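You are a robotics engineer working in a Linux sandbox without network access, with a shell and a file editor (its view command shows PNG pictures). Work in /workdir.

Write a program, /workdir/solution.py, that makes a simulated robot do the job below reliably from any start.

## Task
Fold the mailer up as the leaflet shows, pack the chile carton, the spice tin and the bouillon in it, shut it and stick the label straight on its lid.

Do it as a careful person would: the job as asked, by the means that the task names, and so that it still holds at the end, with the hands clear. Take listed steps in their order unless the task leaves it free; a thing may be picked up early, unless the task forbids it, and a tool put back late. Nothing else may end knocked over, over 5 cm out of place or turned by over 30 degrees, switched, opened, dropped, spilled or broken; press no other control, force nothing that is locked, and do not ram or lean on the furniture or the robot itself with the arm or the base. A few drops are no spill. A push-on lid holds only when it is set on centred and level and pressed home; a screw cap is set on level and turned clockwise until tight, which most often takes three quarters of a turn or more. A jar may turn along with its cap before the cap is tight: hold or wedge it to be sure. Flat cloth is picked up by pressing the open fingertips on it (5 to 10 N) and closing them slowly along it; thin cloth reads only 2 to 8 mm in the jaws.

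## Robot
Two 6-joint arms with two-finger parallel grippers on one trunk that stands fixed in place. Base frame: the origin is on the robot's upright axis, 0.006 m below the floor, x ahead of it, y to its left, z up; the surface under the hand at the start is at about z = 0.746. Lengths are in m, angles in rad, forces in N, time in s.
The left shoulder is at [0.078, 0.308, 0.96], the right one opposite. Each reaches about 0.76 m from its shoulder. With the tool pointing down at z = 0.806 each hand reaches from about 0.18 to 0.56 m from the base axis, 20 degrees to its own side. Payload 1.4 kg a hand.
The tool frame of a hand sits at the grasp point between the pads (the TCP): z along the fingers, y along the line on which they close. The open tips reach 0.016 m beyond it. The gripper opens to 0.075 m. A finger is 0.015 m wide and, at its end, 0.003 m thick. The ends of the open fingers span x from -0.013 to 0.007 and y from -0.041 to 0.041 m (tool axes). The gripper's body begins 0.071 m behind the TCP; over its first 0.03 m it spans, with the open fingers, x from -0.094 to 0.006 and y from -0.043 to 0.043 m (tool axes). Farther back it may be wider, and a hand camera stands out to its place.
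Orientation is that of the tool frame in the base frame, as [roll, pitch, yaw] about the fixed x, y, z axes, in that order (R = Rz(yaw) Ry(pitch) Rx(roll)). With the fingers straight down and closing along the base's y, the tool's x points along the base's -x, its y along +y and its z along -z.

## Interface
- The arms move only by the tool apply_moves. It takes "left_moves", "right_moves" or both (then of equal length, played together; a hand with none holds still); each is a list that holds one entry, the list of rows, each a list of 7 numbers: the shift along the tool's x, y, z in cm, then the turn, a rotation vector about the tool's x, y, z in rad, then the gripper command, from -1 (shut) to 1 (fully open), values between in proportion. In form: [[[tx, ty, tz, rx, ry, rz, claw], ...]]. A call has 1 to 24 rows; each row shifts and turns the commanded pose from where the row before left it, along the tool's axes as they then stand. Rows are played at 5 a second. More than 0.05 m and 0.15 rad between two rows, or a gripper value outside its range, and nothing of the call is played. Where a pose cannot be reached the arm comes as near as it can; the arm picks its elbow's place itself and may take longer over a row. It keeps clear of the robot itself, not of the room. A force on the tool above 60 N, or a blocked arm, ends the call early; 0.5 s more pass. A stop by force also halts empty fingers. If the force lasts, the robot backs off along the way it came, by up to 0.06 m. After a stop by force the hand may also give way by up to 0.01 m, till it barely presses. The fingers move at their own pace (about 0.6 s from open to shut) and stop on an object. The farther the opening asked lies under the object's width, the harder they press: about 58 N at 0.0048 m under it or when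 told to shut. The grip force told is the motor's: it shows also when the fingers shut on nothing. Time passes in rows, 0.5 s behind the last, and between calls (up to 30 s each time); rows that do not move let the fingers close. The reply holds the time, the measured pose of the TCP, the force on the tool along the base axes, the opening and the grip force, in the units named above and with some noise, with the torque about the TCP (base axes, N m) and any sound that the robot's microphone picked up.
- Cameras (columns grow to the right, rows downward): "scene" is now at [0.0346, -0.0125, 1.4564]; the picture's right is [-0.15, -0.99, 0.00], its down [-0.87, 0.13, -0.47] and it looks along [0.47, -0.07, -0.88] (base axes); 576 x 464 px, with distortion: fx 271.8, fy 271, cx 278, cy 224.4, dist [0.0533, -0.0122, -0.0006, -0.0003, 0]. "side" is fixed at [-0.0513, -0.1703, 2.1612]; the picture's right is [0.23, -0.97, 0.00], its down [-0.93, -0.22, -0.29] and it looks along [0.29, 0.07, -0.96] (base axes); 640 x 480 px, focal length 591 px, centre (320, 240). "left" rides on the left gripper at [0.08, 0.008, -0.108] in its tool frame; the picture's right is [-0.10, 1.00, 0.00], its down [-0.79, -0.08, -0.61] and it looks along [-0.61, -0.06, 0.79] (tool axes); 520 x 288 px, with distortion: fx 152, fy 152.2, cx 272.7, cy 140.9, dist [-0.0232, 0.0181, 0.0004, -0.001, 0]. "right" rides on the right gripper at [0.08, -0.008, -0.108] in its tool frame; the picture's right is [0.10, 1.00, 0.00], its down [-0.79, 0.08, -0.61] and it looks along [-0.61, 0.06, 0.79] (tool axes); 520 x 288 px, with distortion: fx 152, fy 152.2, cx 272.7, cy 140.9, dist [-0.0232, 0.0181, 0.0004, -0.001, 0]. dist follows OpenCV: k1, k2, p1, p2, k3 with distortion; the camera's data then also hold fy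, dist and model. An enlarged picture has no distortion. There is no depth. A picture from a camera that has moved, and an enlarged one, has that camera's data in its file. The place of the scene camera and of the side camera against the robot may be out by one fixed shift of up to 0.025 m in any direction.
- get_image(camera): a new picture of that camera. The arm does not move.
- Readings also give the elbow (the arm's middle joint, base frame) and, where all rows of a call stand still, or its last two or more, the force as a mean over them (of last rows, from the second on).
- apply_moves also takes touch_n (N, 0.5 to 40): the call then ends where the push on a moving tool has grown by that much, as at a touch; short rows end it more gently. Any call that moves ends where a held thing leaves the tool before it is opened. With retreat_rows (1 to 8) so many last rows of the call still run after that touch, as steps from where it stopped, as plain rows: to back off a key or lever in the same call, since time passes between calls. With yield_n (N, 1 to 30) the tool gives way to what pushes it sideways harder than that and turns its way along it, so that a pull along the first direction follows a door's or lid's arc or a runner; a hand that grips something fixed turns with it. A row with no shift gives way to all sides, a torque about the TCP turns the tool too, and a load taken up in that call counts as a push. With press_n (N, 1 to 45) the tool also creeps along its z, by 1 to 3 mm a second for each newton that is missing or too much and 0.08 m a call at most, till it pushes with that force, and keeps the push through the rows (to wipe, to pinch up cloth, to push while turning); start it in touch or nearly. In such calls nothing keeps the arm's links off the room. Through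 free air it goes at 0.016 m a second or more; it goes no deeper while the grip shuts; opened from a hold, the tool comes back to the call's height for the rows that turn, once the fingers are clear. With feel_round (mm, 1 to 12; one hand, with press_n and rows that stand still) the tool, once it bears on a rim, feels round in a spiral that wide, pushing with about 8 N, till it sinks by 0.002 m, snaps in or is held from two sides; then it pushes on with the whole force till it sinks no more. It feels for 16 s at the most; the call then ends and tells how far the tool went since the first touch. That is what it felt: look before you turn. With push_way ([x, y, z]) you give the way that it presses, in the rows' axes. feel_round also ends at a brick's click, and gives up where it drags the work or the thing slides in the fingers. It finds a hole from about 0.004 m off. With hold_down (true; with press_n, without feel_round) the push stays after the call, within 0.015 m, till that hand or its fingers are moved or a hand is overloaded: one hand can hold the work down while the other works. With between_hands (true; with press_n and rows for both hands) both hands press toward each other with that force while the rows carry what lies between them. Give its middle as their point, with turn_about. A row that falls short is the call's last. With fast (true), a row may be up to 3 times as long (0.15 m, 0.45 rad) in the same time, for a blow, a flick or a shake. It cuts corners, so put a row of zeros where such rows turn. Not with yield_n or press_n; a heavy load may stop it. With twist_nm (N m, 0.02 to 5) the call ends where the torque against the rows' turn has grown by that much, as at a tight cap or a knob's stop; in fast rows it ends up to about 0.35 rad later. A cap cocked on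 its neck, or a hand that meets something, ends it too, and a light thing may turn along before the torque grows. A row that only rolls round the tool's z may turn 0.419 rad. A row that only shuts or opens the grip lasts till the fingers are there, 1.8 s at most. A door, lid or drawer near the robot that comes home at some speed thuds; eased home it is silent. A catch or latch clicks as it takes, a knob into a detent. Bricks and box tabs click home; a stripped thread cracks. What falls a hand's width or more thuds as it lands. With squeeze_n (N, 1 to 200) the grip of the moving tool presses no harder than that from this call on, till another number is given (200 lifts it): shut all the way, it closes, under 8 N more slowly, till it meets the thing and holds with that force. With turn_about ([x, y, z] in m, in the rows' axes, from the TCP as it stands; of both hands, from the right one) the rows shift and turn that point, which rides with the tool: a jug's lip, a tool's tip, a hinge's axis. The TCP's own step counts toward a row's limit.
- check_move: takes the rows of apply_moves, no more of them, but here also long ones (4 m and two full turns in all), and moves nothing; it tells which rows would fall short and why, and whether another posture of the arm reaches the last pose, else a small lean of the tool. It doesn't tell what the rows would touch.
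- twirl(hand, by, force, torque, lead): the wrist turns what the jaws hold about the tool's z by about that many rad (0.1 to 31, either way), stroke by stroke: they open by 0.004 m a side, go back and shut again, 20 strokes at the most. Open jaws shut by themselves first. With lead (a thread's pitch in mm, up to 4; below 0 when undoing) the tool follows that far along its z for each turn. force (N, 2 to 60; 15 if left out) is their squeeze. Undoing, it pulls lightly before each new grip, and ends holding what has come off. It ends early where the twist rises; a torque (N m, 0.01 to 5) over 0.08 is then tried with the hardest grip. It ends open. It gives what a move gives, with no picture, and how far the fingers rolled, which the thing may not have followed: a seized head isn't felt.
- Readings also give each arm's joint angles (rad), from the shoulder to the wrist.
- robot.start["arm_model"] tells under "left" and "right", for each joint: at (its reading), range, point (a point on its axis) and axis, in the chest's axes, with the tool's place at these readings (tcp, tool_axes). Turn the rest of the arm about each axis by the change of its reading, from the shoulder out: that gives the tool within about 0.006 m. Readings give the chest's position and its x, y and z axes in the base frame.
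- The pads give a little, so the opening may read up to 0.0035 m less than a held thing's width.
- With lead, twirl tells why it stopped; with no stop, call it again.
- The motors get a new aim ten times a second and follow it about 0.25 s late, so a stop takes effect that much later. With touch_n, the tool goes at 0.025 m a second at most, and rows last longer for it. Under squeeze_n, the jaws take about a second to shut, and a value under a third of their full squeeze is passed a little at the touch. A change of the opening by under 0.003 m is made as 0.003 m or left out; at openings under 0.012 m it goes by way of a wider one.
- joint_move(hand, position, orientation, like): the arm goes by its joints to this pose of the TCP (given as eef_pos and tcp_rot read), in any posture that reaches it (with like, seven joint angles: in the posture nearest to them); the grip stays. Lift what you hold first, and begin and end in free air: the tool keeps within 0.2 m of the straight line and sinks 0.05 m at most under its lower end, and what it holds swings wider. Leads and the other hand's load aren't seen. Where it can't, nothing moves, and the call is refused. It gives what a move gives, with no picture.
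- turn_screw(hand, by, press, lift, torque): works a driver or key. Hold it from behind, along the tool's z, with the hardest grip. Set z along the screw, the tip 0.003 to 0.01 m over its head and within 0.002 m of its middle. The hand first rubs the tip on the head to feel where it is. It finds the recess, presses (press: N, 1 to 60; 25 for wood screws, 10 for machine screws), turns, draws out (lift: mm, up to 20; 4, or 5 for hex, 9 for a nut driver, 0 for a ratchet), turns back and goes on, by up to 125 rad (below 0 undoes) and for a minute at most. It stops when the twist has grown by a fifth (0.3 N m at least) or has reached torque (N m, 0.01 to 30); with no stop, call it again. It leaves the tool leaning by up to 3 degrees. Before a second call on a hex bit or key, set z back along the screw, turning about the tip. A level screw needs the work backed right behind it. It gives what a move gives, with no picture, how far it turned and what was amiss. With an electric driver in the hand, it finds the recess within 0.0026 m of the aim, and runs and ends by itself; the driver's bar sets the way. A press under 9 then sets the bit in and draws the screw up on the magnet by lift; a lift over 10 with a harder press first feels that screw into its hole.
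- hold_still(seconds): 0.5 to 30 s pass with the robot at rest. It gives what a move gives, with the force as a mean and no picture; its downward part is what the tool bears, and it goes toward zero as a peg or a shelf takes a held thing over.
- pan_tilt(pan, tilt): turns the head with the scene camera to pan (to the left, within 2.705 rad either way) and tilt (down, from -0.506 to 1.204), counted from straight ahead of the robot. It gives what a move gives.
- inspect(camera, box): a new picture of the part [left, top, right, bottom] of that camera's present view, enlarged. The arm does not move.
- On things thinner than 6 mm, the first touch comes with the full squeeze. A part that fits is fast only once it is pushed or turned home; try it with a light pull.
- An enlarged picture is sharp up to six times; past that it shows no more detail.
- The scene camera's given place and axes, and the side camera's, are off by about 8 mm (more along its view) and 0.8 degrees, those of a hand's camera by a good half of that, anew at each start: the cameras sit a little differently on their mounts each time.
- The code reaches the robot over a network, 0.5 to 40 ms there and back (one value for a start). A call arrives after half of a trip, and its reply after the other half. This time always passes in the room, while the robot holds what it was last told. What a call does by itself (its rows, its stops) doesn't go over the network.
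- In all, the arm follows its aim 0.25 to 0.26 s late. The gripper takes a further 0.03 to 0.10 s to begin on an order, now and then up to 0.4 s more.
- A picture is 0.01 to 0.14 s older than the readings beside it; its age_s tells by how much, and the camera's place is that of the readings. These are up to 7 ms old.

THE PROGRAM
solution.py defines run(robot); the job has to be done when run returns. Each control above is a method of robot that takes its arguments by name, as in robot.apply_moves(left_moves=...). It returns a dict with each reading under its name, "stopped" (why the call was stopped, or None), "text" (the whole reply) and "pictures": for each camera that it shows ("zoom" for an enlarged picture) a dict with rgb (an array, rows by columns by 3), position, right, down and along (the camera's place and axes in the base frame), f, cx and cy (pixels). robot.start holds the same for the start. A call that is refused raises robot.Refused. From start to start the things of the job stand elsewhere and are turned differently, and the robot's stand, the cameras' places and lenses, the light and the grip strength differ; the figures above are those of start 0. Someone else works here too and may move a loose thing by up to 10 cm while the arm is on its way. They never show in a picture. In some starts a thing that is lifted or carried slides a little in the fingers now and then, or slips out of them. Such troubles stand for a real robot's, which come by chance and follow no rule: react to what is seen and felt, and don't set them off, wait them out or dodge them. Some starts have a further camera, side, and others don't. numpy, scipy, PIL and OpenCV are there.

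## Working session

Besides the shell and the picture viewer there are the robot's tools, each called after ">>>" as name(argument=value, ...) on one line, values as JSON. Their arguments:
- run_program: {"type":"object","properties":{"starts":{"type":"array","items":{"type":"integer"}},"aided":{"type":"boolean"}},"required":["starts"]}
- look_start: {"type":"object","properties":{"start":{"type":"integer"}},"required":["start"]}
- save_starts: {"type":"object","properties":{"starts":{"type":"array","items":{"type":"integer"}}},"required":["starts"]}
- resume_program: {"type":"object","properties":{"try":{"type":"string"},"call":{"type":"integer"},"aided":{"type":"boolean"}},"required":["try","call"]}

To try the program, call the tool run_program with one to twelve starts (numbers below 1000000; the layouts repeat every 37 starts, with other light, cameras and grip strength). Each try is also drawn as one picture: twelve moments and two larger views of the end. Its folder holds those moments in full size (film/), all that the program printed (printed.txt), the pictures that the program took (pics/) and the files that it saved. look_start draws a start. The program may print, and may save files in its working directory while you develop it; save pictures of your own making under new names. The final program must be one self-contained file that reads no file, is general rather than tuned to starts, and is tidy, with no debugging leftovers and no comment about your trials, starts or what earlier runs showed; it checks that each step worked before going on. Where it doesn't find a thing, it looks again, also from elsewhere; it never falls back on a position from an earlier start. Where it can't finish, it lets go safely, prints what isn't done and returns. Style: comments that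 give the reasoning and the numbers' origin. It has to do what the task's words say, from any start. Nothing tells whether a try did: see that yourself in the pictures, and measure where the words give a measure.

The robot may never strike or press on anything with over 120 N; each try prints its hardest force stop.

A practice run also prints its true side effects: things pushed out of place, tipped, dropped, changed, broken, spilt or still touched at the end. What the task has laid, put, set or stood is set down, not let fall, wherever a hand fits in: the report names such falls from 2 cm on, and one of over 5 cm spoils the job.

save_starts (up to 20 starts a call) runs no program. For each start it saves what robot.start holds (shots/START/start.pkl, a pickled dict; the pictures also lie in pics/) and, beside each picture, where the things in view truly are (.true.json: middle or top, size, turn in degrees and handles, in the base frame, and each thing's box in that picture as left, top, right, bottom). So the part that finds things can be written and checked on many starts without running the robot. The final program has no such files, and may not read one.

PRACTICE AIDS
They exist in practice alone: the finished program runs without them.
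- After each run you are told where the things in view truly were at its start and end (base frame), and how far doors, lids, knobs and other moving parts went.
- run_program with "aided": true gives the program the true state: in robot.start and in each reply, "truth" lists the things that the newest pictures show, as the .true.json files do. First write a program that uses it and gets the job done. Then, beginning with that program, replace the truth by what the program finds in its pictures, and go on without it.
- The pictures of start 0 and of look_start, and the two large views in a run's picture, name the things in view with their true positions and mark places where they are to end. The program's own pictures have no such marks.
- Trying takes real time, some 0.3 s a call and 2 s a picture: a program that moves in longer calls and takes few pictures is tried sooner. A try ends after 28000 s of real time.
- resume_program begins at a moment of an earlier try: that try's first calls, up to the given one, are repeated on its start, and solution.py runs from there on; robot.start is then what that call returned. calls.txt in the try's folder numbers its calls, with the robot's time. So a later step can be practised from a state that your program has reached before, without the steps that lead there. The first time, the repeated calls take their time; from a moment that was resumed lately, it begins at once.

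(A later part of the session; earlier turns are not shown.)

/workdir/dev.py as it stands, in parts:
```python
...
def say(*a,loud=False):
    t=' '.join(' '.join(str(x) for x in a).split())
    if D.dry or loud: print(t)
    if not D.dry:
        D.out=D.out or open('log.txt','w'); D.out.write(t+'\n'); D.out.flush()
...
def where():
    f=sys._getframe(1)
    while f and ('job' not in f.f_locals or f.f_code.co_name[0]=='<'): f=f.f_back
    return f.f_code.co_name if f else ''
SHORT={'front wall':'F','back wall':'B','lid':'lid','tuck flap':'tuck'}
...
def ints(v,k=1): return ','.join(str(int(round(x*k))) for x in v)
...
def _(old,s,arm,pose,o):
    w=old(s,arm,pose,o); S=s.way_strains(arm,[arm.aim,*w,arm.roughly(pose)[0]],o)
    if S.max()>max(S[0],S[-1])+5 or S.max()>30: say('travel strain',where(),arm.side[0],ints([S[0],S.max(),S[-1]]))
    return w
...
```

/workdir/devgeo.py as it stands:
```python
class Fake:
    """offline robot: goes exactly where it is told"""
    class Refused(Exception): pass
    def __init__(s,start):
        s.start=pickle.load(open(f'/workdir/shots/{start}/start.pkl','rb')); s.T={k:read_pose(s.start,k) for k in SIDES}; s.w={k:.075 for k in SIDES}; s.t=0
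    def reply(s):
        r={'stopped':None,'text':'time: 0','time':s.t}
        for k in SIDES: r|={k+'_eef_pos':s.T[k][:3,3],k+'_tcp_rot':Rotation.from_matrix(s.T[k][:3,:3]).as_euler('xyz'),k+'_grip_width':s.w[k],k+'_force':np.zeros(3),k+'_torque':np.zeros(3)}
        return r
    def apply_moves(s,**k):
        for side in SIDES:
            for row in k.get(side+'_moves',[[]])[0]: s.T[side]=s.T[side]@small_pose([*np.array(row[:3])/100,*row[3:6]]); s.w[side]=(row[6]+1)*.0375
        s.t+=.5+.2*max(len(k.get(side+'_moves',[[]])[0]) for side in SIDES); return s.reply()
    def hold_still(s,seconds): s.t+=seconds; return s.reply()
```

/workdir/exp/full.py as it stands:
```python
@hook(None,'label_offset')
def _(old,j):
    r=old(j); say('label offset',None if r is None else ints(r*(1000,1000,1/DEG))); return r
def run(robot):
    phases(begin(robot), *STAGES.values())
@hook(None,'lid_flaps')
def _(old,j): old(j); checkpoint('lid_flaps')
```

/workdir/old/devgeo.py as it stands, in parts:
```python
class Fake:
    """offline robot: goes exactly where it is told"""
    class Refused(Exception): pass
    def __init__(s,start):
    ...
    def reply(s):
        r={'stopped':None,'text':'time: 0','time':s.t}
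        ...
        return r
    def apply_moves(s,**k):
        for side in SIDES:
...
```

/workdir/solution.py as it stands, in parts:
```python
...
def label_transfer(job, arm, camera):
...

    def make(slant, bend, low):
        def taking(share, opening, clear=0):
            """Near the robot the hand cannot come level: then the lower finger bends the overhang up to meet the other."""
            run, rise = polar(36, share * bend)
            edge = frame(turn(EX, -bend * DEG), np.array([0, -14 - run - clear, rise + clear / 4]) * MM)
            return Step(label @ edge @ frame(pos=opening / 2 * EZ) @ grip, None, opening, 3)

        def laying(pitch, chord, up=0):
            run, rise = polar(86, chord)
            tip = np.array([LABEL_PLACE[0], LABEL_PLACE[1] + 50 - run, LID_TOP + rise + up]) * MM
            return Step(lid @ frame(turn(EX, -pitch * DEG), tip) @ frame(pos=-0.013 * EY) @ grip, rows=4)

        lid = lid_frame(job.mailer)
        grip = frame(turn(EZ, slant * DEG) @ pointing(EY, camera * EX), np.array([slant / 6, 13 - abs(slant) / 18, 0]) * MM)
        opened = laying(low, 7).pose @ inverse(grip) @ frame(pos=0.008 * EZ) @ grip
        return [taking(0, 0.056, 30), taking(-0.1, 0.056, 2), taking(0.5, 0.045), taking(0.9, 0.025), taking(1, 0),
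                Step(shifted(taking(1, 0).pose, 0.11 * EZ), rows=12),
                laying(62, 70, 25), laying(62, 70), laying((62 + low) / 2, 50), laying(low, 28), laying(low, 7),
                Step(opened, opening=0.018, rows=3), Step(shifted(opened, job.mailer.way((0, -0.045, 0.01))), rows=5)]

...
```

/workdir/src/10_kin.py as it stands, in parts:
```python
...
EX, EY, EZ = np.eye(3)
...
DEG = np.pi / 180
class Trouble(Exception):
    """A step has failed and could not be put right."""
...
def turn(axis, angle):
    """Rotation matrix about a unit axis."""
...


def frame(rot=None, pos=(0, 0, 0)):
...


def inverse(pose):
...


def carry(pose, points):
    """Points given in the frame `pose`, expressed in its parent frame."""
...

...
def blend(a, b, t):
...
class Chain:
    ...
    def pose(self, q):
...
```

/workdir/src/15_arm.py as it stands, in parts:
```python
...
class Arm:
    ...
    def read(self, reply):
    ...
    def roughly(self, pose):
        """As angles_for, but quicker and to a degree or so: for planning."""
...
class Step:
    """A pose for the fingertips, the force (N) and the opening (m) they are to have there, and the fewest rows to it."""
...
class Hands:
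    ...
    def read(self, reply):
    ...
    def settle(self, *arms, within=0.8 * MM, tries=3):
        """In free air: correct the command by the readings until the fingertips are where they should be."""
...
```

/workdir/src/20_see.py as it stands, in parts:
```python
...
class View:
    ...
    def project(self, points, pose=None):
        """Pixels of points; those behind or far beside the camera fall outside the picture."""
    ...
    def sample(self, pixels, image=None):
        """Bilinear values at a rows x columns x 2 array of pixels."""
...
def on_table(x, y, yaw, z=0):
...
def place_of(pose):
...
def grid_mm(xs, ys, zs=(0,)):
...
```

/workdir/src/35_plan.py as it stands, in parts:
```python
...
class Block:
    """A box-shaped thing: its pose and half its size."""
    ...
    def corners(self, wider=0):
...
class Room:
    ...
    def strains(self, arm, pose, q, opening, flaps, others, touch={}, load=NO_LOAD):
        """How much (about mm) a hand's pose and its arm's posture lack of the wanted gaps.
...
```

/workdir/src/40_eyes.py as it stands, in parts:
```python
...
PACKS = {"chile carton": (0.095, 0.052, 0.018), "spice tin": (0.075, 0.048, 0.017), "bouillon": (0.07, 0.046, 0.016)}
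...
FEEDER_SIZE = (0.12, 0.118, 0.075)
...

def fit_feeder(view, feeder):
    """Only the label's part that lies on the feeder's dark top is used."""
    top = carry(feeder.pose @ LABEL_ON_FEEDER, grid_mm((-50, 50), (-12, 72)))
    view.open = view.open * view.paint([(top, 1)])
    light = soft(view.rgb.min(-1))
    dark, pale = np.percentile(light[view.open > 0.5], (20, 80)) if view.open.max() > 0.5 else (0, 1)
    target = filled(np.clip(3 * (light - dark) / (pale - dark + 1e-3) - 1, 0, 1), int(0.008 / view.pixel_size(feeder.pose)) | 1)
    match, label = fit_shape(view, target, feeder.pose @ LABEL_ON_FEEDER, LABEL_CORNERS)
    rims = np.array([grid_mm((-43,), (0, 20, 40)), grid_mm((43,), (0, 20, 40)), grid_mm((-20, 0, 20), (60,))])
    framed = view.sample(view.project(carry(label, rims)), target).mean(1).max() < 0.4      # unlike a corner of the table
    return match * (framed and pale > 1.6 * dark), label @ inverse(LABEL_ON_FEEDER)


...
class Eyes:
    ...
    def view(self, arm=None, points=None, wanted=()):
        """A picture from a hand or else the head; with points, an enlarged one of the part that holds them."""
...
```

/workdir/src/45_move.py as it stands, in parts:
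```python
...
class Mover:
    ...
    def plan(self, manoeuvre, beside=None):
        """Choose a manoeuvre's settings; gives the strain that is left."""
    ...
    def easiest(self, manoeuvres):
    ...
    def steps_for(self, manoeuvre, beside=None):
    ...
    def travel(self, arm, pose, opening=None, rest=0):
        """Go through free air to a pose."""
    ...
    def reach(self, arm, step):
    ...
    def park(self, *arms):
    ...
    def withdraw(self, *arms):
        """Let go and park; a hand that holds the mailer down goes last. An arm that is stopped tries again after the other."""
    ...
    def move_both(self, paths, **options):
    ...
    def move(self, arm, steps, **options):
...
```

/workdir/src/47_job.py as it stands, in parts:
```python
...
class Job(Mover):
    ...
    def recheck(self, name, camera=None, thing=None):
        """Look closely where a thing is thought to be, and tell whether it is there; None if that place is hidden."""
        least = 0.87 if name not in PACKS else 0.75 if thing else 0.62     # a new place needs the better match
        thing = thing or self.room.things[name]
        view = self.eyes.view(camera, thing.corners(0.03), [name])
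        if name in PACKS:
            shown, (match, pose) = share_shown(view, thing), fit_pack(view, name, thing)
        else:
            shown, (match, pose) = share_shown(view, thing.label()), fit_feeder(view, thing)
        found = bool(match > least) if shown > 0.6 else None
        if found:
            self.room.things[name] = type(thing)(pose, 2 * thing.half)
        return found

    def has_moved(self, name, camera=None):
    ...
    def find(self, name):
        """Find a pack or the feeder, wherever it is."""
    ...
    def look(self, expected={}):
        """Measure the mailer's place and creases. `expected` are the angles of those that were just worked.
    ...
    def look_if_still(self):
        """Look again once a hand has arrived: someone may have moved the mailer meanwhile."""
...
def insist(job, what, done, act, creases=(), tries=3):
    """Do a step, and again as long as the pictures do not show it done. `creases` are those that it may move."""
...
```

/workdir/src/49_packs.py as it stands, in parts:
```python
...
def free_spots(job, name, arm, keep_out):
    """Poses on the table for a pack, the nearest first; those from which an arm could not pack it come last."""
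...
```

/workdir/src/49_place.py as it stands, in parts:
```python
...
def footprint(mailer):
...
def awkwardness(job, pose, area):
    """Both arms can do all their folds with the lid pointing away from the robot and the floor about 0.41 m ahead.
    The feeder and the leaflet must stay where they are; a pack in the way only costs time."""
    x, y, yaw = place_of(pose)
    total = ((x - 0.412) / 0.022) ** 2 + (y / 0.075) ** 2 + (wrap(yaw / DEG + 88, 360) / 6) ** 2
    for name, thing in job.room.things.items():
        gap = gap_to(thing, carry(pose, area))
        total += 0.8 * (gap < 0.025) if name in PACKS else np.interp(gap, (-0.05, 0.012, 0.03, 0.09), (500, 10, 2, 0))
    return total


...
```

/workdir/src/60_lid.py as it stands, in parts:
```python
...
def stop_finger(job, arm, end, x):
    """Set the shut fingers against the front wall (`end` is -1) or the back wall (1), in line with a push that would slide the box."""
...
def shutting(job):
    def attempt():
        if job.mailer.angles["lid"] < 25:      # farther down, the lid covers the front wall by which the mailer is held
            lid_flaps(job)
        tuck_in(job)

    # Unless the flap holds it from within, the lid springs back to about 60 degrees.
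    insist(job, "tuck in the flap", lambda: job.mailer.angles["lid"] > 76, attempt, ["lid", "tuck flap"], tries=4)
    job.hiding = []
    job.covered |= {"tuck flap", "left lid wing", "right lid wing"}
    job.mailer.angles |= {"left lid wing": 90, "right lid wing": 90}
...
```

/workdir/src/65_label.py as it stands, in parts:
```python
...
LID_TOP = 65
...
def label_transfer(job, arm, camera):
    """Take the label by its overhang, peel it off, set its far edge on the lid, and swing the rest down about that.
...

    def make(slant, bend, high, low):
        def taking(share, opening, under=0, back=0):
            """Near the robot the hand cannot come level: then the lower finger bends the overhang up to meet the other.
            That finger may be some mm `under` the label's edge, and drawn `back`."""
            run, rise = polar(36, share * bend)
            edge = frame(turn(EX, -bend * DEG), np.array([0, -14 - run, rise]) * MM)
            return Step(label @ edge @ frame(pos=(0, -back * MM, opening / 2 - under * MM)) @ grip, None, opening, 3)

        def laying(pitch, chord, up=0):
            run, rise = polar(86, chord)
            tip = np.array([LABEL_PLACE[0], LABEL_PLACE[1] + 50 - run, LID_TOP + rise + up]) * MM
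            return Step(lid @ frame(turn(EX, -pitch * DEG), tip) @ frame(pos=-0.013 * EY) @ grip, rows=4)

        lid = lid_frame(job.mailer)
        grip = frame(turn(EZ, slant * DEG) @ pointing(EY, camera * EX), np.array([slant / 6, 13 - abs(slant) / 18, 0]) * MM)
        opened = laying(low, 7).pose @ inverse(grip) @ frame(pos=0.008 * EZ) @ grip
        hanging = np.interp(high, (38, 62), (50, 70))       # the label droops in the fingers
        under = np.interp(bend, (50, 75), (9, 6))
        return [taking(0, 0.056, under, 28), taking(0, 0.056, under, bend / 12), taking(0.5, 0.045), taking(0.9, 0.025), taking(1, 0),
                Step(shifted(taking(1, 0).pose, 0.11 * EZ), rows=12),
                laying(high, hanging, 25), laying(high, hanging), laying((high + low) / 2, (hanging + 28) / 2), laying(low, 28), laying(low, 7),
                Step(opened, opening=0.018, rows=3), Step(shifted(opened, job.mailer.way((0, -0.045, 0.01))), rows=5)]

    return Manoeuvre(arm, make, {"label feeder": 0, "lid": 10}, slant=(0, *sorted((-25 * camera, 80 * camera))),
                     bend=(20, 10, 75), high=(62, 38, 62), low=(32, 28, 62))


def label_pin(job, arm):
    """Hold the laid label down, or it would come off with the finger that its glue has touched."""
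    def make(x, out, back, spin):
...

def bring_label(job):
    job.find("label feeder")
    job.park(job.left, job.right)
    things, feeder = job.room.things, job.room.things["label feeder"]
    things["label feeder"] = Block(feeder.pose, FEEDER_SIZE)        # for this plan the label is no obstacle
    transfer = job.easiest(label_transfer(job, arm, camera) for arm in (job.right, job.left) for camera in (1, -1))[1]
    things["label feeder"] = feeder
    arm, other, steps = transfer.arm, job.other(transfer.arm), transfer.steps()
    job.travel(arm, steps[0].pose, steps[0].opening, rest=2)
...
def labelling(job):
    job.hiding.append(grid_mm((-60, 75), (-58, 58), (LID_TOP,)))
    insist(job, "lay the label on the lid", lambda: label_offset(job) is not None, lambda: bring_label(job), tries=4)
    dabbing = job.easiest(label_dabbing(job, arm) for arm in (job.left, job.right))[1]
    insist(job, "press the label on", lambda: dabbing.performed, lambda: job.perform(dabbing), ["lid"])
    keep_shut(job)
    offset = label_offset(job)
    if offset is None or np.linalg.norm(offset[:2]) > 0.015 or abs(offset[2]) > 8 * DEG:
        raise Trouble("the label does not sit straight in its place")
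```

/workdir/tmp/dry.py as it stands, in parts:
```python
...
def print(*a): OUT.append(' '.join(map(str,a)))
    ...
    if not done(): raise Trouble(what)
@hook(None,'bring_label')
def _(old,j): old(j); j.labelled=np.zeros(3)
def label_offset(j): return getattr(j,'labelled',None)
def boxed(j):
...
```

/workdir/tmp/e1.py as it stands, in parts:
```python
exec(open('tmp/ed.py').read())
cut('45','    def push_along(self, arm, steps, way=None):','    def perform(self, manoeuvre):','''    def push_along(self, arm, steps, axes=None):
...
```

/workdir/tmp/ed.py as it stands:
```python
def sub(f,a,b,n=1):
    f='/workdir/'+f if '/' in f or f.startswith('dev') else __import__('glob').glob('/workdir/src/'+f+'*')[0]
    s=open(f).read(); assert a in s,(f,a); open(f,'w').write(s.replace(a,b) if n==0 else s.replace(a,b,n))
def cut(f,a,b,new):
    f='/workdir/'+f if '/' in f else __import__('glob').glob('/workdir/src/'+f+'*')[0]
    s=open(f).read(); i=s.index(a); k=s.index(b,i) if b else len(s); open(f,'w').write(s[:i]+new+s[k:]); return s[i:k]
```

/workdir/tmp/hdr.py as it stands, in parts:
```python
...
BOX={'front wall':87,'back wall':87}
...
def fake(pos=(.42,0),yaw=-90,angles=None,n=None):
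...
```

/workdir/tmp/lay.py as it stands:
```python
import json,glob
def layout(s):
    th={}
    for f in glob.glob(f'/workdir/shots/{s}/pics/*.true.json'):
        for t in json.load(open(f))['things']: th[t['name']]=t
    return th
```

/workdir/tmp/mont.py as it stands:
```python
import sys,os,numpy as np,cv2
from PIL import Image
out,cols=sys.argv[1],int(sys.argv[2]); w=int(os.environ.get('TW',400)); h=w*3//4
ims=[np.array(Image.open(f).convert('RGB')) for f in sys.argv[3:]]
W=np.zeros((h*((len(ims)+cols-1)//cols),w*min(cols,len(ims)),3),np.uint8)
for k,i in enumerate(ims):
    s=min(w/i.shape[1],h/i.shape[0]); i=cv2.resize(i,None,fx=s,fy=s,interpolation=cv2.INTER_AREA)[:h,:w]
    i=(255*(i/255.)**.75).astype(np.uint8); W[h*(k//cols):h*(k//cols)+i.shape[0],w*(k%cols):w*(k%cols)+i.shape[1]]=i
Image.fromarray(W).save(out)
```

View /workdir/tmp/m.png

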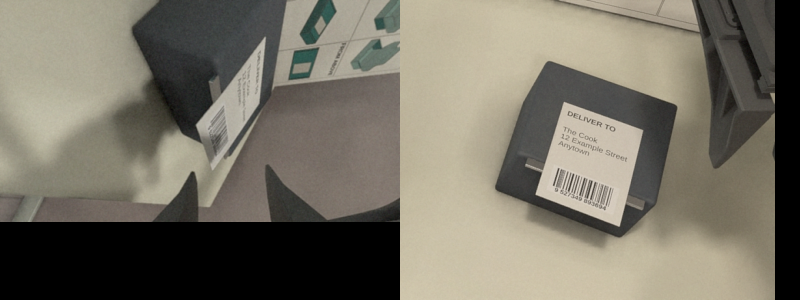

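```bash
cd /workdir && cat > tmp/b10.py <<'E'
exec(open('/workdir/tmp/hdr.py').read())
j=fake((.41,0),-88,BOX|{'lid':91,'tuck flap':90,'left lid wing':90,'right lid wing':90},n=21); [j.room.things.pop(k) for k in PACKS]
f=j.room.things['label feeder']; j.room.things['label feeder']=Block(f.pose,FEEDER_SIZE); arm=j.right
for x,y,yaw in ((.41,0,-88),(.41,0,-70),(.41,0,-55),(.41,-.1,-88),(.44,-.1,-76),(.46,0,-88)):
    j.mailer.pose=on_table(x,y,yaw*DEG,j.mailer.pose[2,3]); m=label_transfer(j,arm,-1); print(x,y,yaw,end=': ')
    for sl,hi in ((25,62),(25,38),(0,62),(0,38)): print(sl,hi,ints([arm.roughly(s.pose)[1] for s in m.make(sl,40,hi,38)[6:12:2]],100),end=' | ')
    print()
E
python3 tmp/b10.py
```

```text
0.41 0 -88: 25 62 8,8,11 | 25 38 14,13,11 | 0 62 -10,-15,-18 | 0 38 -10,-13,-18 | 
0.41 0 -70: 25 62 41,41,42 | 25 38 42,42,42 | 0 62 24,23,23 | 0 38 26,25,23 | 
0.41 0 -55: 25 62 70,71,70 | 25 38 68,69,70 | 0 62 51,51,51 | 0 38 51,51,51 | 
0.41 -0.1 -88: 25 62 32,32,23 | 25 38 34,33,23 | 0 62 12,9,6 | 0 38 12,10,6 | 
0.44 -0.1 -76: 25 62 57,57,47 | 25 38 56,56,47 | 0 62 37,37,37 | 0 38 38,38,37 | 
0.46 0 -88: 25 62 13,14,16 | 25 38 19,18,16 | 0 62 -3,-6,-6 | 0 38 -1,-3,-6 | 
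```

```bash
cd /workdir && cat > tmp/p1.py <<'E'
exec(open('tmp/ed.py').read())
sub('65','def make(slant, bend, high, low):','def make(slant, bend, low):')
sub('65','''        hanging = np.interp(high, (38, 62), (50, 70))       # the label droops in the fingers
''','')
sub('65','laying(high, hanging, 25), laying(high, hanging), laying((high + low) / 2, (hanging + 28) / 2),','laying(62, 70, 25), laying(62, 70), laying((62 + low) / 2, 50),')
sub('65',',\n                     bend=(20, 10, 75), high=(62, 38, 62), low',', bend=(20, 10, 75), low')
cut('65','def bring_label(','def label_offset(','''def turn_box(job, pose):
    """Turn the shut box to a pose, between fingers at two opposite corners."""
    mailer, paths = job.mailer, {}
    for arm in (job.left, job.right):
        end = -arm.sign * np.sign(place_of(inverse(mailer.pose) @ pose)[2])
        above, near, on = job.steps_for(stop_finger(job, arm, end, arm.sign * 65))
        job.reach(arm, above)
        turned = [blend(mailer.pose, pose, share) @ inverse(mailer.pose) for share in np.linspace(0, 1, 6)]
        paths[arm] = [near, *(Step(change @ on.pose, rows=3) for change in turned), Step(turned[-1] @ near.pose, rows=3)]
    job.look_if_still()
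    job.move_both(paths)
    mailer.pose = pose


def plan_transfer(job):
    """The easiest transfer. If the wrist cannot roll far enough between feeder and lid, the box is first turned to suit."""
    things, feeder, pose, plans = job.room.things, job.room.things["label feeder"], job.mailer.pose, []
    things["label feeder"] = Block(feeder.pose, FEEDER_SIZE)        # for this plan the label is no obstacle
    for angle in (0, 18, -18, 32):
        if all(plan[0] > 5 + abs(angle) / 6 for plan in plans):
            job.mailer.pose = pose @ on_table(0, 0, angle * DEG)
            strain, transfer = job.easiest(label_transfer(job, arm, camera) for arm in (job.right, job.left) for camera in (1, -1))
            plans.append((strain + abs(angle) / 6, angle, job.mailer.pose, transfer))
    things["label feeder"], job.mailer.pose = feeder, pose
    _, angle, pose, transfer = min(plans, key=lambda plan: plan[0])
    if angle:
        turn_box(job, pose)
        job.withdraw(job.left, job.right)
        job.look()
    return transfer


def take_label(job):
    job.find("label feeder")
    job.park(job.left, job.right)
    transfer = plan_transfer(job)
    arm, steps = transfer.arm, transfer.steps()
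    job.travel(arm, steps[0].pose, steps[0].opening, rest=2)
    job.hands.settle(arm)
    if job.has_moved("label feeder", arm):
        raise Trouble("the feeder has moved")
    job.move(arm, steps[1:2])
    job.move(arm, steps[2:4])
    job.move(arm, steps[4:5], rest=5, squeeze_n=20)
    job.move(arm, steps[5:6])
    return transfer


def lay_label(job, transfer):
    arm, other = transfer.arm, job.other(transfer.arm)
    job.reach(arm, transfer.steps()[6])
    if job.recheck("label feeder"):
        print("The label has stayed on the feeder.")
        return
    job.look()
    steps = transfer.steps()
    job.move(arm, steps[6:7])
    job.hands.settle(arm)
    job.move(arm, steps[7:11])
    above, *pinning = job.steps_for(label_pin(job, other), steps[10:])
    job.reach(other, above)
    job.steadying = other
    job.move(other, pinning)
    job.move(arm, steps[11:12])
    job.move(arm, steps[12:])
    job.park(arm)


''')
sub('65','''    job.hiding.append(grid_mm((-60, 75), (-58, 58), (LID_TOP,)))
    insist(job, "lay the label on the lid", lambda: label_offset(job) is not None, lambda: bring_label(job), tries=4)''','''    def attempt():
        nonlocal transfer
        transfer = transfer or take_label(job)      # after trouble on the way, the label is still in the hand
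        lay_label(job, transfer)
        transfer = None

    transfer = None
    job.hiding.append(grid_mm((-60, 75), (-58, 58), (LID_TOP,)))
    insist(job, "lay the label on the lid", lambda: label_offset(job) is not None, attempt, tries=5)''')
sub('40','def fit_feeder(view, feeder):','def fit_feeder(view, feeder, new):')
sub('40','''    framed = view.sample(view.project(carry(label, rims)), target).mean(1).max() < 0.4      # unlike a corner of the table''','''    framed = not new or view.sample(view.project(carry(label, rims)), target).mean(1).max() < 0.4      # unlike a corner of the table''')
sub('47','''        least = 0.87 if name not in PACKS else 0.75 if thing else 0.62     # a new place needs the better match
        thing = thing or self.room.things[name]
''','''        new, thing = thing is not None, thing or self.room.things[name]
        least = 0.87 if name not in PACKS else 0.75 if new else 0.62
''')
sub('47','fit_feeder(view, thing)','fit_feeder(view, thing, new)')
E
python3 tmp/p1.py; sed -i "s/where()!=\"bring_label\"/where()!=\"lay_label\"/" tmp/hdr.py; sed -i "s/@hook(None,'bring_label')/@hook(None,'turn_box')\ndef _(old,j,p): old(j,p); say('TURN',ints(place_of(p)[2:]\/DEG))\n@hook(None,'lay_label')/;s/def _(old,j): old(j); j.labelled/def _(old,j,t): old(j,t); j.labelled/" tmp/dry.py;  S=5 ./dry "[3,14,21,23,26,28,35,13]" "[shut,labelling]" | sed 's/place [-0-9,]*; //g' | cut -c1-300; sed -n '/^def bare_table/,/^def pack_slots\|^def packing/p' src/49_packs.py | head -75; grep -v "recheck\|look" runs/080_start33/log.txt | tail -22 | cut -c1-130
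```

```text
3 at 41,0,-88; label_transfer r reach:7; L r -19,75,37 20s
13 at 41,-2,-88; label_transfer r reach:7; L r 25,34,37 18s
14 at 41,0,-88; label_transfer r reach:15; L r 21,64,36; L r 5,75,32; TURN -70 30s
21 at 41,0,-88; label_transfer r reach:9; L r 25,35,37; L r 0,33,32; TURN -70 32s
23 at 41,0,-88; label_transfer r reach:12; L r 25,16,39; L r 0,20,32; TURN -70 28s
26 at 41,0,-88; label_transfer r plate:45; L r -18,75,33; label_transfer r plate:40; L r -25,75,40; label_transfer r plate:52; L r -7,75,33; TURN -70; T take_label r 0,40,40 64s
28 at 40,0,-88; label_transfer r reach:18; L r 25,35,43; L r 0,20,39; TURN -70 29s
35 at 41,0,-88; label_transfer r reach:14; L r 25,50,42; L r 0,52,35; TURN -70 28s
def bare_table(job, arm):
    """A test for points: do all lie on bare table? That is as pale as it is round the mailer; the floor is darker."""
    def test(points):
        return np.any([view.sample(view.project(points)[None], light) > 0.8 for view, light in seen], axis=0).all()

    seen = []
    for view in (job.eyes.view(), job.eyes.view(arm)):
        light = soft(view.rgb.min(-1)) * view.open
        around = view.sample(view.project(carry(job.mailer.pose, EDGE_POINTS + 0.03 * EDGE_NORMALS))[None], light)
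        seen.append((view, light / max(np.percentile(around, 80), 0.75)))
    return test


def is_handy(job, arm, name, pose):
    return sum(job.strains(arm, [Step(shifted(pose, 0.045 * EZ), opening=0.075), Step(pose)], {name: 200}).values()) < 4


def free_spots(job, name, arm, keep_out):
    """Poses on the table for a pack, the nearest first; those from which an arm could not pack it come last."""
    pack, is_bare = job.room.things[name], bare_table(job, arm)
    others = np.vstack([keep_out, *(carry(thing.pose, np.sign(BALL) * (thing.half + 0.02))
                                    for other, thing in job.room.things.items() if other != name)]) * (1, 1, 0)
    places = [(*(arm.chain.points[0, :2] + polar(reach, heading)), (heading + 180 + askew) * DEG)
              for heading, reach, askew in product(range(-60, 61, 5), np.arange(0.28, 0.57, 0.02), (0, -30, 30))]
    for handy, place in product((True, False), sorted(places, key=lambda place: np.linalg.norm(place[:2] - pack.pose[:2, 3]))):
        spot = Block(on_table(*place, job.room.table + pack.half[2]), 2 * pack.half)
        if (spot.distance(others + spot.pose[2, 3] * EZ).min() > 0.022 and is_bare(carry(spot.pose, CUBE[::2] * pack.half))
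                and is_handy(job, arm, name, spot.pose @ pack_grip(pack, 29)) == handy):
            yield spot.pose


def shove(job, name):
    """Push a pack that no hand can take toward the middle of a hand's reach, with the shut fingers."""
    pack = job.room.things[name]

    def push(arm):
        radial = (pack.pose[:3, 3] - arm.chain.points[0]) * (1, 1, 0)
        wanted = 0.38 * unit(unit(radial) + 0.5 * EX) - radial
        # Pushed square on the middle of a side, it goes straight.
        way, half = max(((sign * pack.pose[:3, i], pack.half[i]) for i in (0, 1) for sign in (1, -1)), key=lambda side: side[0] @ wanted)

        def make(gap, out, back, spin):
            rot, behind = turn(EZ, -np.pi / 2) @ leaning(arm, out, back, spin), pack.pose[:3, 3] - half * way + (0.009 - pack.half[2]) * EZ
            return [Step(frame(rot, behind + along * way + up * EZ), None, 0, rows) for along, up, rows in (
                (-gap, 0.04, 1), (-gap, 0, 4), (0.06, 0, 12), (0.04, 0.04, 3))]

        return Manoeuvre(arm, make, {name: 200}, gap=(0.03, 0.01, 0.03), out=(0, -60, 60), back=(0, -50, 62), spin=(0, -120, 120))

    job.perform(job.easiest(push(arm) for arm in (job.left, job.right))[1])


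def set_aside(job, name, keep_out):
    """Move a pack to where it is clear of some points and handy for packing; or at least toward that."""
    pack = job.room.things[name]
    strain, pick = pack_pick(job, name, (15, -30, 45), 10)
    if strain > 12:
        return shove(job, name)
    arm, grip = pick.arm, pack_grip(pack, pick.settings["back"], pick.settings["skew"])
    ways = (spot @ frame(turn(EZ, end)) @ grip for spot in free_spots(job, name, arm, keep_out) for end in (0, np.pi))
    down = next((pose for pose in ways if is_handy(job, arm, name, pose)), None)
    if down is None:
        raise Trouble(f"there is no free place for the {name}")
    with picked_up(job, name, pick):
        job.travel(arm, shifted(down, 0.025 * EZ))
        job.move(arm, [Step(shifted(down, -MM * EZ), rows=5)])
    job.room.things[name] = Block(down @ inverse(grip), 2 * pack.half)
    job.withdraw(arm)


# Where each pack is to lie (mm along the mailer's x): side by side, a fingertip apart, and 10 mm clear of where
# the lid's wings come down.
PACK_PLACES = {"chile carton": -53, "spice tin": 2, "bouillon": 56}


def pack_lowering(job, arm, name, size, grip):
>> While trying to move the spice tin out of the way: there is no free place for the spice tin.
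easiest l pack_pick -30,10,0 plate:8
>> While trying to move the spice tin out of the way: there is no free place for the spice tin.
easiest l pack_pick -30,10,0 plate:8
>> While trying to move the spice tin out of the way: there is no free place for the spice tin.
easiest l pack_pick -30,10,0 plate:8
>> While trying to move the spice tin out of the way: there is no free place for the spice tin.
easiest l pack_pick -30,10,0 plate:8
>> While trying to move the spice tin out of the way: there is no free place for the spice tin.
>> While trying to bring the mailer within reach: could not move the spice tin out of the way.
easiest l pack_pick -30,10,0 plate:8
>> While trying to move the spice tin out of the way: there is no free place for the spice tin.
easiest l pack_pick -30,10,0 plate:8
>> While trying to move the spice tin out of the way: there is no free place for the spice tin.
easiest l pack_pick -30,10,0 plate:8
>> While trying to move the spice tin out of the way: there is no free place for the spice tin.
easiest l pack_pick -30,10,0 plate:8
>> While trying to move the spice tin out of the way: there is no free place for the spice tin.
easiest l pack_pick -30,10,0 plate:8
>> While trying to move the spice tin out of the way: there is no free place for the spice tin.
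>> While trying to bring the mailer within reach: could not move the spice tin out of the way.
FAIL Trouble('could not bring the mailer within reach') phases:2739 front_wall:2273 making_room:1877 insist:1402
```

```bash
cd /workdir && grep -v "recheck\|look" runs/080_start33/log.txt | head -12 | cut -c1-130; python3 tmp/mont.py tmp/m.png 1 runs/080_start33/pics/$(ls runs/080_start33/pics | grep scene.png | tail -1); sed -n '1,/^def bare_table/p' src/49_packs.py
```

```text
1 survey travel | MAI257,107,747/-87/0 CAR297,568,754/-107/0 TIN222,402,754/-86/0 BOU300,-209,753/1/0 LAB448,-101,821/-102/0 FEE48
leaflet 0.83 749,-83,852
leaflet 0.44 736,-93,852
9 seen 0.96 261,102,-87
88 seen 0.96 261,102,-87
calibrated on 36 shots
gauge 0,0,0 2
90 insist l-251,55,226 e-1,1,3 f0,-1,-2 |
92 insist r472,21,226 e0,4,2 f0,-1,-2 |
leaflet 0.84 739,-75,857
leaflet 0.51 720,95,857
== getting_ready call 103 t129 cpu9
# -------------------------------------------------------- handling the packs

def pack_grip(pack, back, skew=0):
    """The hand's pose in a pack's frame: it leans back along the pack, with the fingertips 6 mm over the table."""
    return frame(turn(EZ, skew * DEG) @ turn(EY, back * DEG) @ pointing(-EZ, EX), (0, 0, 6 * MM - pack.half[2]))


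def pack_pick(job, name, back, skew):
    """The easiest way to pick up a pack, with the fingers up to `skew` degrees askew: its strain and the manoeuvre."""
    pack = job.room.things[name]

    def pick(arm, end):
        def make(back, skew, opening):
            at = pack.pose @ pack_grip(pack, back, end + skew)
            return [Step(shifted(at, 0.045 * EZ), opening=opening), Step(at, rows=4), Step(shifted(at, 0.025 * EZ), rows=3)]

        return Manoeuvre(arm, make, {name: 40}, back=back, skew=(0, -skew, skew), opening=(0.075, 2 * pack.half[1] + 0.016, 0.075))

    return job.easiest(pick(arm, end) for arm in (job.left, job.right) for end in (0, 180))


@contextmanager
def picked_up(job, name, pick):
    """Take a pack, and give the hand's pose against it. After trouble on the way it is put back, if it is still held."""
    arm, pack = pick.arm, job.room.things[name]
    above, at, lifted = pick.steps()
    job.travel(arm, above.pose, above.opening, rest=2)
    job.hands.settle(arm, within=1.5 * MM)
    if job.has_moved(name, arm):
        raise Trouble(f"the {name} has moved")
    job.move(arm, [at])
    job.grip(arm, 15)
    if abs(arm.width - 2 * pack.half[1]) > 0.008:
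        raise Trouble(f"the fingers have missed the {name}")
    del job.room.things[name]
    try:
        job.move(arm, [lifted])
        arm.load = carry(inverse(at.pose) @ pack.pose, np.sign(BALL) * (pack.half + 6 * MM))
        yield pack_grip(pack, pick.settings["back"], pick.settings["skew"])
    except Trouble:
        job.hands.move({arm: Step(arm.goal, rows=5)})
        if arm.claw == -1 and arm.width > 0.035 and arm.pose[2, 3] > at.pose[2, 3] + 0.01:
            job.travel(arm, above.pose)
            job.move(arm, [at])
        raise
    finally:
        arm.load = NO_LOAD


def bare_table(job, arm):
```

View /workdir/tmp/m.png

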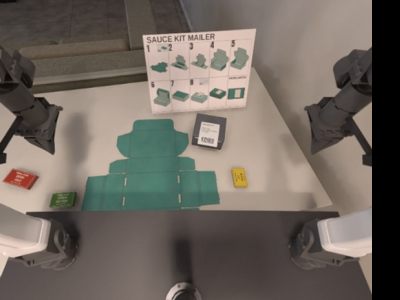

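```bash
cd /workdir && cat > tmp/p1.py <<'E'
exec(open('tmp/ed.py').read())
sub('src/49_packs.py','''    ways = (spot @ frame(turn(EZ, end)) @ grip for spot in free_spots(job, name, arm, keep_out) for end in (0, np.pi))
''','''    blank = carry(job.mailer.pose, footprint(job.mailer))       # with an awkward grip, only a halfway place may be in reach
    ways = (spot @ frame(turn(EZ, end)) @ grip for points in (keep_out, blank) for spot in free_spots(job, name, arm, points) for end in (0, np.pi))
''')
E
python3 tmp/p1.py; S=10 ./dry "[33,19,26,16]" "[front_wall,back_wall,ears,sides]" | cut -c1-400; ./mk exp/full.py
```

```text
16 place 40,7,-88; aside s 61,40; slide -235,-12 > 40,7,-88; T attempt l 0,46,46; place 40,3,-88; place 41,3,-88 91s
19 place 41,9,-88; SHOVE; aside c 66,29; aside c 60,44; aside s 45,40; slide -235,12 > 41,9,-88; place 41,7,-88; T attempt l 0,39,39; place 41,0,-88 92s
26 place 41,3,-88; aside c 56,34; aside s 34,32; slide -162,86 > 41,3,-88; place 42,3,-88; back_wall_push l chile carton:13; T attempt l 0,54,54; place 42,1,-88; place 41,0,-88 64s
33 place 42,24,-76; aside s 33,43; aside s 46,53; slide -162,86 > 26,18,-84; slide -162,86 > 35,26,-80; aside c 30,59; aside s 44,56; front_wall_lift l plate:13; pressing r arm:40; front_wall_lift l plate:21 arm:37; T attempt l 0,48,48; back_wall_pus
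```

```bash
cd /workdir && grep "^33" tmp/d0.txt | cut -c230-900; sed -n '/^def front_wall(/,/^def ears/p' src/50_fold.py; python3 - <<'E'
import re
s=open('dev.py').read()
s=s.replace("""say('travel strain',where(),arm.side[0],ints([S[0],S.max(),S[-1]]))""","""say('travel strain',where(),arm.side[0],ints([S[0],S.max(),S[-1]]),*[f'{SHORT.get(k,k)}:{v:.0f}' for k,v in s.strains(arm,[Step(pose,opening=o)]).items() if v>9])""")
open('dev.py','w').write(s)
E
S=10 ./dry "[26,16]" "[front_wall,back_wall]" | cut -c1-400
```

```text
,48,48; back_wall_push l spice tin:12 reach:7; T attempt l 0,51,51; place 39,24,-94; ear_push r Rbe:6; ear_push l Lbe:9; side_lift r label feeder:19; place 41,13,-88 115s
def front_wall(job):
    making_room(job)
    arm = job.left if job.mailer.pose[1, 3] > 0.02 else job.right
    # The hold is in line with the push, or that would turn the blank.
    fold_in_turn(job, pressing((arm.sign * 20, *sorted((0, arm.sign * 30))), (10, -10, 28), 28), front_wall_lift(job, arm))


def back_wall(job):
    insist(job, "lift the back wall", lambda: job.mailer.angles["back wall"] > 22, lambda: start_back_wall(job), ["back wall", "left lid wing"])
    fold_in_turn(job, pressing((138, 125, 160), (0, -30, 30), 30), back_wall_push(job))


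def ears(job):
16 place 40,7,-88; aside s 61,40; slide -235,-12 > 40,7,-88; T attempt l 0,46,46 table:39 15s
26 place 41,3,-88; aside c 56,34; aside s 34,32; slide -162,86 > 41,3,-88; place 42,3,-88; back_wall_push l chile carton:13; T attempt l 0,54,54 table:39 chile carton:15 16s
```

```bash
cd /workdir && cat > tmp/p1.py <<'E'
exec(open('tmp/ed.py').read())
sub('src/49_place.py','total = ((x - 0.412) / 0.022) ** 2 + (y','total = ((x - 0.412) / 0.022) ** 2 + (min(x - 0.375, 0) / 0.008) ** 2 + (y')
E
python3 tmp/p1.py; S=10 W=900 ./dry "[33,25]" "[front_wall,back_wall,ears,sides,packing]" | sed 's/T attempt l[^;]*; //g'
```

```text
25 place 41,18,-88; aside c 53,47; slide -235,12 > 41,18,-88; place 39,16,-88; place 40,16,-88; back_wall_push l chile carton:17 reach:6; place 40,6,-94; ear_push r label feeder:21 Rw:10 Rbe:9; place 40,6,-88; place 41,6,-88; pack_lowering l lid:13 tuck:13 Lw:4; T put_in l 0,31,31 lid:13 tuck:13; aside s 31,47; pack_lowering l lid:13 tuck:13; pack_lowering r lid:13 tuck:13 Rw:4 98s
33 place 42,24,-76; aside s 33,43; aside s 46,53; slide -162,86 > 26,18,-84; slide -162,86 > 35,26,-80; aside c 29,58; slide -235,12 > 42,24,-76; pressing r arm:29 F:9 Rfe:9; front_wall_lift l arm:12; back_wall_push l spice tin:19 reach:7; place 39,24,-94; aside s 49,55; ear_push r Rbe:6; ear_push l Lbe:9; side_lift r label feeder:19; place 41,13,-88; pack_lowering l lid:16 tuck:15 Lw:4; T put_in l 0,31,31 lid:14 tuck:13; pack_lowering l lid:13 tuck:13; aside b 33,-23; pack_lowering r lid:13 tuck:13 Rfe:5 Rt:7 Ri:11 Rw:12 127s
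```

```bash
cd /workdir && ./mk exp/full.py
```

```text
(no output)
```

>>> run_program(starts=[2,12,16,19,21,23,25,26,28,33,34,35], aided=true)

```text
start 2: the program ran to its end; ended at 884 s after 506 calls; force stops 0; side effects: none; picture: runs/082_start2/film.png
truly, at the start (base frame, m): mailer middle [0.295, 0.038, 0.735], turned -84.0 degrees; chile carton middle [0.447, 0.318, 0.742], turned 68.0 degrees; mailer inside top [0.299, 0.039, 0.736], turned -84.0 degrees; spice tin middle [0.385, 0.435, 0.742], turned -30.0 degrees; bouillon middle [0.219, -0.286, 0.741], turned -83.0 degrees; label middle [0.351, -0.324, 0.809], turned -75.0 degrees; mailer left wall top middle [0.278, 0.207, 0.735], turned to 0.0 degrees (shut 90.0, open 0.0); mailer left inner wall middle [0.275, 0.242, 0.735], turned to 0.0 degrees (shut 90.0, open 0.0); mailer left back ear middle [0.378, 0.177, 0.735], turned to 0.0 degrees (shut 90.0, open 0.0); mailer left outer wall middle [0.281, 0.173, 0.735], turned to 0.0 degrees (shut 90.0, open 0.0); mailer right front ear middle [0.212, -0.101, 0.735], turned to -0.0 degrees (shut 90.0, open 0.0); mailer right outer wall middle [0.309, -0.096, 0.735], turned to 0.0 degrees (shut 90.0, open 0.0); mailer right wall top middle [0.312, -0.131, 0.735], turned to 0.0 degrees (shut 90.0, open 0.0); mailer right inner wall middle [0.316, -0.165, 0.735], turned to 0.0 degrees (shut 90.0, open 0.0); mailer front wall middle [0.198, 0.029, 0.735], turned to 0.0 degrees (shut 90.0, open 0.0); mailer left front ear middle [0.186, 0.158, 0.735], turned to -0.0 degrees (shut 90.0, open 0.0)
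truly, at the end (base frame, m): mailer middle [0.419, 0.078, 0.735], turned -93.0 degrees; chile carton middle [0.431, 0.131, 0.745], turned -4.0 degrees; mailer inside top [0.423, 0.077, 0.736], turned -93.0 degrees; spice tin middle [0.422, 0.073, 0.745], turned -4.0 degrees; bouillon middle [0.241, -0.347, 0.756], turned -75.0 degrees; label middle [0.351, -0.324, 0.809], turned -75.0 degrees; label feeder middle [0.383, -0.316, 0.771], turned -75.0 degrees; mailer left lid wing middle [0.491, 0.189, 0.865], turned to 7.1 degrees (shut 90.0, open 0.0); mailer left wall top middle [0.425, 0.178, 0.799], turned to 80.3 degrees (shut 90.0, open 0.0); mailer left front ear middle [0.388, 0.18, 0.766], turned to 89.6 degrees (shut 90.0, open 0.0); mailer left outer wall middle [0.425, 0.181, 0.767], turned to 89.6 degrees (shut 90.0, open 0.0); mailer left inner wall middle [0.425, 0.174, 0.768], turned to 98.9 degrees (shut 90.0, open 0.0); mailer left back ear middle [0.462, 0.175, 0.766], turned to 89.6 degrees (shut 90.0, open 0.0); mailer tuck flap middle [0.488, 0.074, 0.956], turned to 1.2 degrees (shut 90.0, open 0.0); mailer front wall middle [0.352, 0.082, 0.766], turned to 89.2 degrees (shut 90.0, open 0.0); mailer lid middle [0.487, 0.074, 0.863], turned to -0.2 degrees (shut 90.0, open 0.0)
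truly, parts that move: mailer left wall top turns from 90 (shut) to 0 (open) degrees: 0 at the start, 0 to 98.2 on the way, 80.3 at the end; mailer left inner wall turns from 90 (shut) to 0 (open) degrees: 0 at the start, 0 to 108.3 on the way, 98.9 at the end; mailer left back ear turns from 90 (shut) to 0 (open) degrees: 0 at the start, -12.8 to 156.3 on the way, 89.6 at the end; mailer left outer wall turns from 90 (shut) to 0 (open) degrees: 0 at the start, 0 to 90.4 on the way, 89.6 at the end; mailer right front ear turns from 90 (shut) to 0 (open) degrees: -0 at the start, -12.1 to 161.1 on the way, 89.6 at the end; mailer right outer wall turns from 90 (shut) to 0 (open) degrees: 0 at the start, -0.1 to 90.5 on the way, 89.6 at the end; mailer right wall top turns from 90 (shut) to 0 (open) degrees: 0 at the start, 0 to 98.8 on the way, 80.8 at the end; mailer right inner wall turns from 90 (shut) to 0 (open) degrees: 0 at the start, 0 to 109.1 on the way, 98.5 at the end

start 12: the program ran to its end; ended at 325 s after 192 calls; force stops 0; side effects: none; picture: runs/082_start12/film.png
truly, at the start (base frame, m): mailer middle [0.439, 0.187, 0.733], turned 134.0 degrees; chile carton middle [0.329, 0.496, 0.74], turned -8.0 degrees; mailer inside top [0.436, 0.184, 0.734], turned 134.0 degrees; spice tin middle [0.44, 0.47, 0.74], turned 109.0 degrees; bouillon middle [0.371, -0.165, 0.739], turned -34.0 degrees; label middle [0.51, -0.272, 0.806], turned -93.0 degrees; mailer tuck flap middle [0.234, -0.014, 0.733], turned to -0.0 degrees (shut 90.0, open 0.0); mailer right outer wall middle [0.345, 0.283, 0.733], turned to 0.0 degrees (shut 90.0, open 0.0); mailer lid middle [0.3, 0.051, 0.733], turned to 0.0 degrees (shut 90.0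, open 0.0); mailer right front ear middle [0.418, 0.347, 0.733], turned to -0.0 degrees (shut 90.0, open 0.0); mailer right wall top middle [0.32, 0.308, 0.733], turned to 0.0 degrees (shut 90.0, open 0.0); mailer right inner wall middle [0.296, 0.333, 0.733], turned to 0.0 degrees (shut 90.0, open 0.0); mailer left lid wing middle [0.38, -0.033, 0.733], turned to 0.0 degrees (shut 90.0, open 0.0); mailer right back ear middle [0.279, 0.212, 0.733], turned to 0.0 degrees (shut 90.0, open 0.0); mailer front wall middle [0.509, 0.255, 0.733], turned to 0.0 degrees (shut 90.0, open 0.0); mailer right lid wing middle [0.218, 0.132, 0.733], turned to 0.0 degrees (shut 90.0, open 0.0)
truly, at the end (base frame, m): mailer middle [0.198, 0.259, 0.733], turned -140.0 degrees; chile carton middle [0.329, 0.496, 0.74], turned -8.0 degrees; mailer inside top [0.201, 0.256, 0.734], turned -140.0 degrees; spice tin middle [0.511, 0.535, 0.74], turned -152.0 degrees; bouillon middle [0.371, -0.165, 0.739], turned -34.0 degrees; label middle [0.51, -0.272, 0.806], turned -93.0 degrees; mailer left outer wall middle [0.301, 0.346, 0.733], turned to 0.2 degrees (shut 90.0, open 0.0); mailer left wall top middle [0.328, 0.369, 0.733], turned to -0.1 degrees (shut 90.0, open 0.0); mailer left front ear middle [0.235, 0.417, 0.733], turned to 0.2 degrees (shut 90.0, open 0.0); mailer left inner wall middle [0.354, 0.391, 0.733], turned to -0.1 degrees (shut 90.0, open 0.0); mailer left back ear middle [0.36, 0.269, 0.733], turned to 0.0 degrees (shut 90.0, open 0.0); mailer front wall middle [0.135, 0.334, 0.733], turned to -0.0 degrees (shut 90.0, open 0.0); mailer back wall middle [0.261, 0.184, 0.733], turned to -0.0 degrees (shut 90.0, open 0.0); label feeder middle [0.543, -0.274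, 0.769], turned -93.0 degrees; mailer left lid wing middle [0.413, 0.184, 0.733], turned to 0.4 degrees (shut 90.0, open 0.0); mailer lid middle [0.323, 0.111, 0.733], turned to 0.0 degrees (shut 90.0, open 0.0)
truly, parts that move: mailer tuck flap turns from 90 (shut) to 0 (open) degrees: -0 at the start, -0 to 0.1 on the way, 0.1 at the end; mailer right outer wall turns from 90 (shut) to 0 (open) degrees: 0 at the start, -1.2 to 0.3 on the way, -1.2 at the end; mailer lid turns from 90 (shut) to 0 (open) degrees: 0 at the start, 0 to 1.8 on the way, 0 at the end; mailer right front ear turns from 90 (shut) to 0 (open) degrees: -0 at the start, -0 to 0.2 on the way, 0.2 at the end; mailer right wall top turns from 90 (shut) to 0 (open) degrees: 0 at the start, 0 to 0 on the way, 0 at the end; mailer right inner wall turns from 90 (shut) to 0 (open) degrees: 0 at the start, 0 to 0 on the way, 0 at the end; mailer left lid wing turns from 90 (shut) to 0 (open) degrees: 0 at the start, 0 to 0.4 on the way, 0.4 at the end; mailer right back ear turns from 90 (shut) to 0 (open) degrees: 0 at the start, 0 to 0.5 on the way, 0.4 at the end

start 16: the program ran to its end; ended at 1334 s after 646 calls; force stops 0; side effects: none; picture: runs/082_start16/film.png
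truly, at the start (base frame, m): mailer middle [0.371, 0.105, 0.735], turned -95.0 degrees; chile carton middle [0.435, 0.419, 0.743], turned -131.0 degrees; mailer inside top [0.375, 0.104, 0.737], turned -95.0 degrees; spice tin middle [0.624, 0.307, 0.742], turned 166.0 degrees; bouillon middle [0.426, -0.318, 0.742], turned 159.0 degrees; label middle [0.573, -0.254, 0.809], turned -108.0 degrees; mailer left outer wall middle [0.382, 0.239, 0.735], turned to 0.0 degrees (shut 90.0, open 0.0); mailer left front ear middle [0.285, 0.242, 0.735], turned to -0.0 degrees (shut 90.0, open 0.0); mailer left wall top middle [0.385, 0.274, 0.735], turned to 0.0 degrees (shut 90.0, open 0.0); mailer front wall middle [0.273, 0.113, 0.735], turned to 0.0 degrees (shut 90.0, open 0.0); mailer left inner wall middle [0.388, 0.308, 0.735], turned to 0.0 degrees (shut 90.0, open 0.0); mailer left back ear middle [0.478, 0.226, 0.735], turned to 0.0 degrees (shut 90.0, open 0.0); mailer right front ear middle [0.263, -0.016, 0.735], turned to -0.0 degrees (shut 90.0, open 0.0); mailer back wall middle [0.469, 0.096, 0.735], turned to -0.0 degrees (shut 90.0, open 0.0); mailer right inner wall middle [0.354, -0.099, 0.735], turned to 0.0 degrees (shut 90.0, open 0.0); mailer right wall top middle [0.356, -0.065, 0.735], turned to 0.0 degrees (shut 90.0, open 0.0)
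truly, at the end (base frame, m): mailer middle [0.387, 0.066, 0.735], turned -86.0 degrees; chile carton middle [0.398, 0.125, 0.746], turned -177.0 degrees; mailer inside top [0.391, 0.066, 0.737], turned -86.0 degrees; spice tin middle [0.393, 0.065, 0.745], turned -178.0 degrees; bouillon middle [0.4, 0.006, 0.745], turned -177.0 degrees; label middle [0.384, 0.058, 0.798], turned -87.0 degrees; mailer left wall top middle [0.38, 0.166, 0.799], turned to 79.6 degrees (shut 90.0, open 0.0); mailer left front ear middle [0.343, 0.163, 0.766], turned to 89.6 degrees (shut 90.0, open 0.0); mailer left outer wall middle [0.38, 0.169, 0.767], turned to 89.7 degrees (shut 90.0, open 0.0); mailer left inner wall middle [0.381, 0.162, 0.769], turned to 99.6 degrees (shut 90.0, open 0.0); mailer left lid wing middle [0.381, 0.157, 0.772], turned to 91.3 degrees (shut 90.0, open 0.0); mailer left back ear middle [0.416, 0.168, 0.765], turned to 89.6 degrees (shut 90.0, open 0.0); mailer lid middle [0.388, 0.066, 0.796], turned to 90.9 degrees (shut 90.0, open 0.0); label feeder middle [0.605, -0.264, 0.771], turned -108.0 degrees; mailer front wall middle [0.321, 0.061, 0.767], turned to 89.2 degrees (shut 90.0, open 0.0); mailer tuck flap middle [0.324, 0.061, 0.766], turned to 88.7 degrees (shut 90.0, open 0.0)
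truly, parts that move: mailer left outer wall turns from 90 (shut) to 0 (open) degrees: 0 at the start, -0.3 to 90.4 on the way, 89.7 at the end; mailer left front ear turns from 90 (shut) to 0 (open) degrees: -0 at the start, -21.7 to 163.5 on the way, 89.6 at the end; mailer left wall top turns from 90 (shut) to 0 (open) degrees: 0 at the start, 0 to 98.3 on the way, 79.6 at the end; mailer front wall turns from 90 (shut) to 0 (open) degrees: 0 at the start, 0 to 144.2 on the way, 89.2 at the end; mailer left inner wall turns from 90 (shut) to 0 (open) degrees: 0 at the start, 0 to 108.8 on the way, 99.6 at the end; mailer left back ear turns from 90 (shut) to 0 (open) degrees: 0 at the start, -16.1 to 156 on the way, 89.6 at the end; mailer right front ear turns from 90 (shut) to 0 (open) degrees: -0 at the start, -21.7 to 159.7 on the way, 89.6 at the end; mailer back wall turns from 90 (shut) to 0 (open) degrees: -0 at the start, -0 to 143.4 on the way, 91.1 at the end

start 19: the program ran to its end; ended at 1349 s after 847 calls; force stops 0; side effects: none; picture: runs/082_start19/film.png
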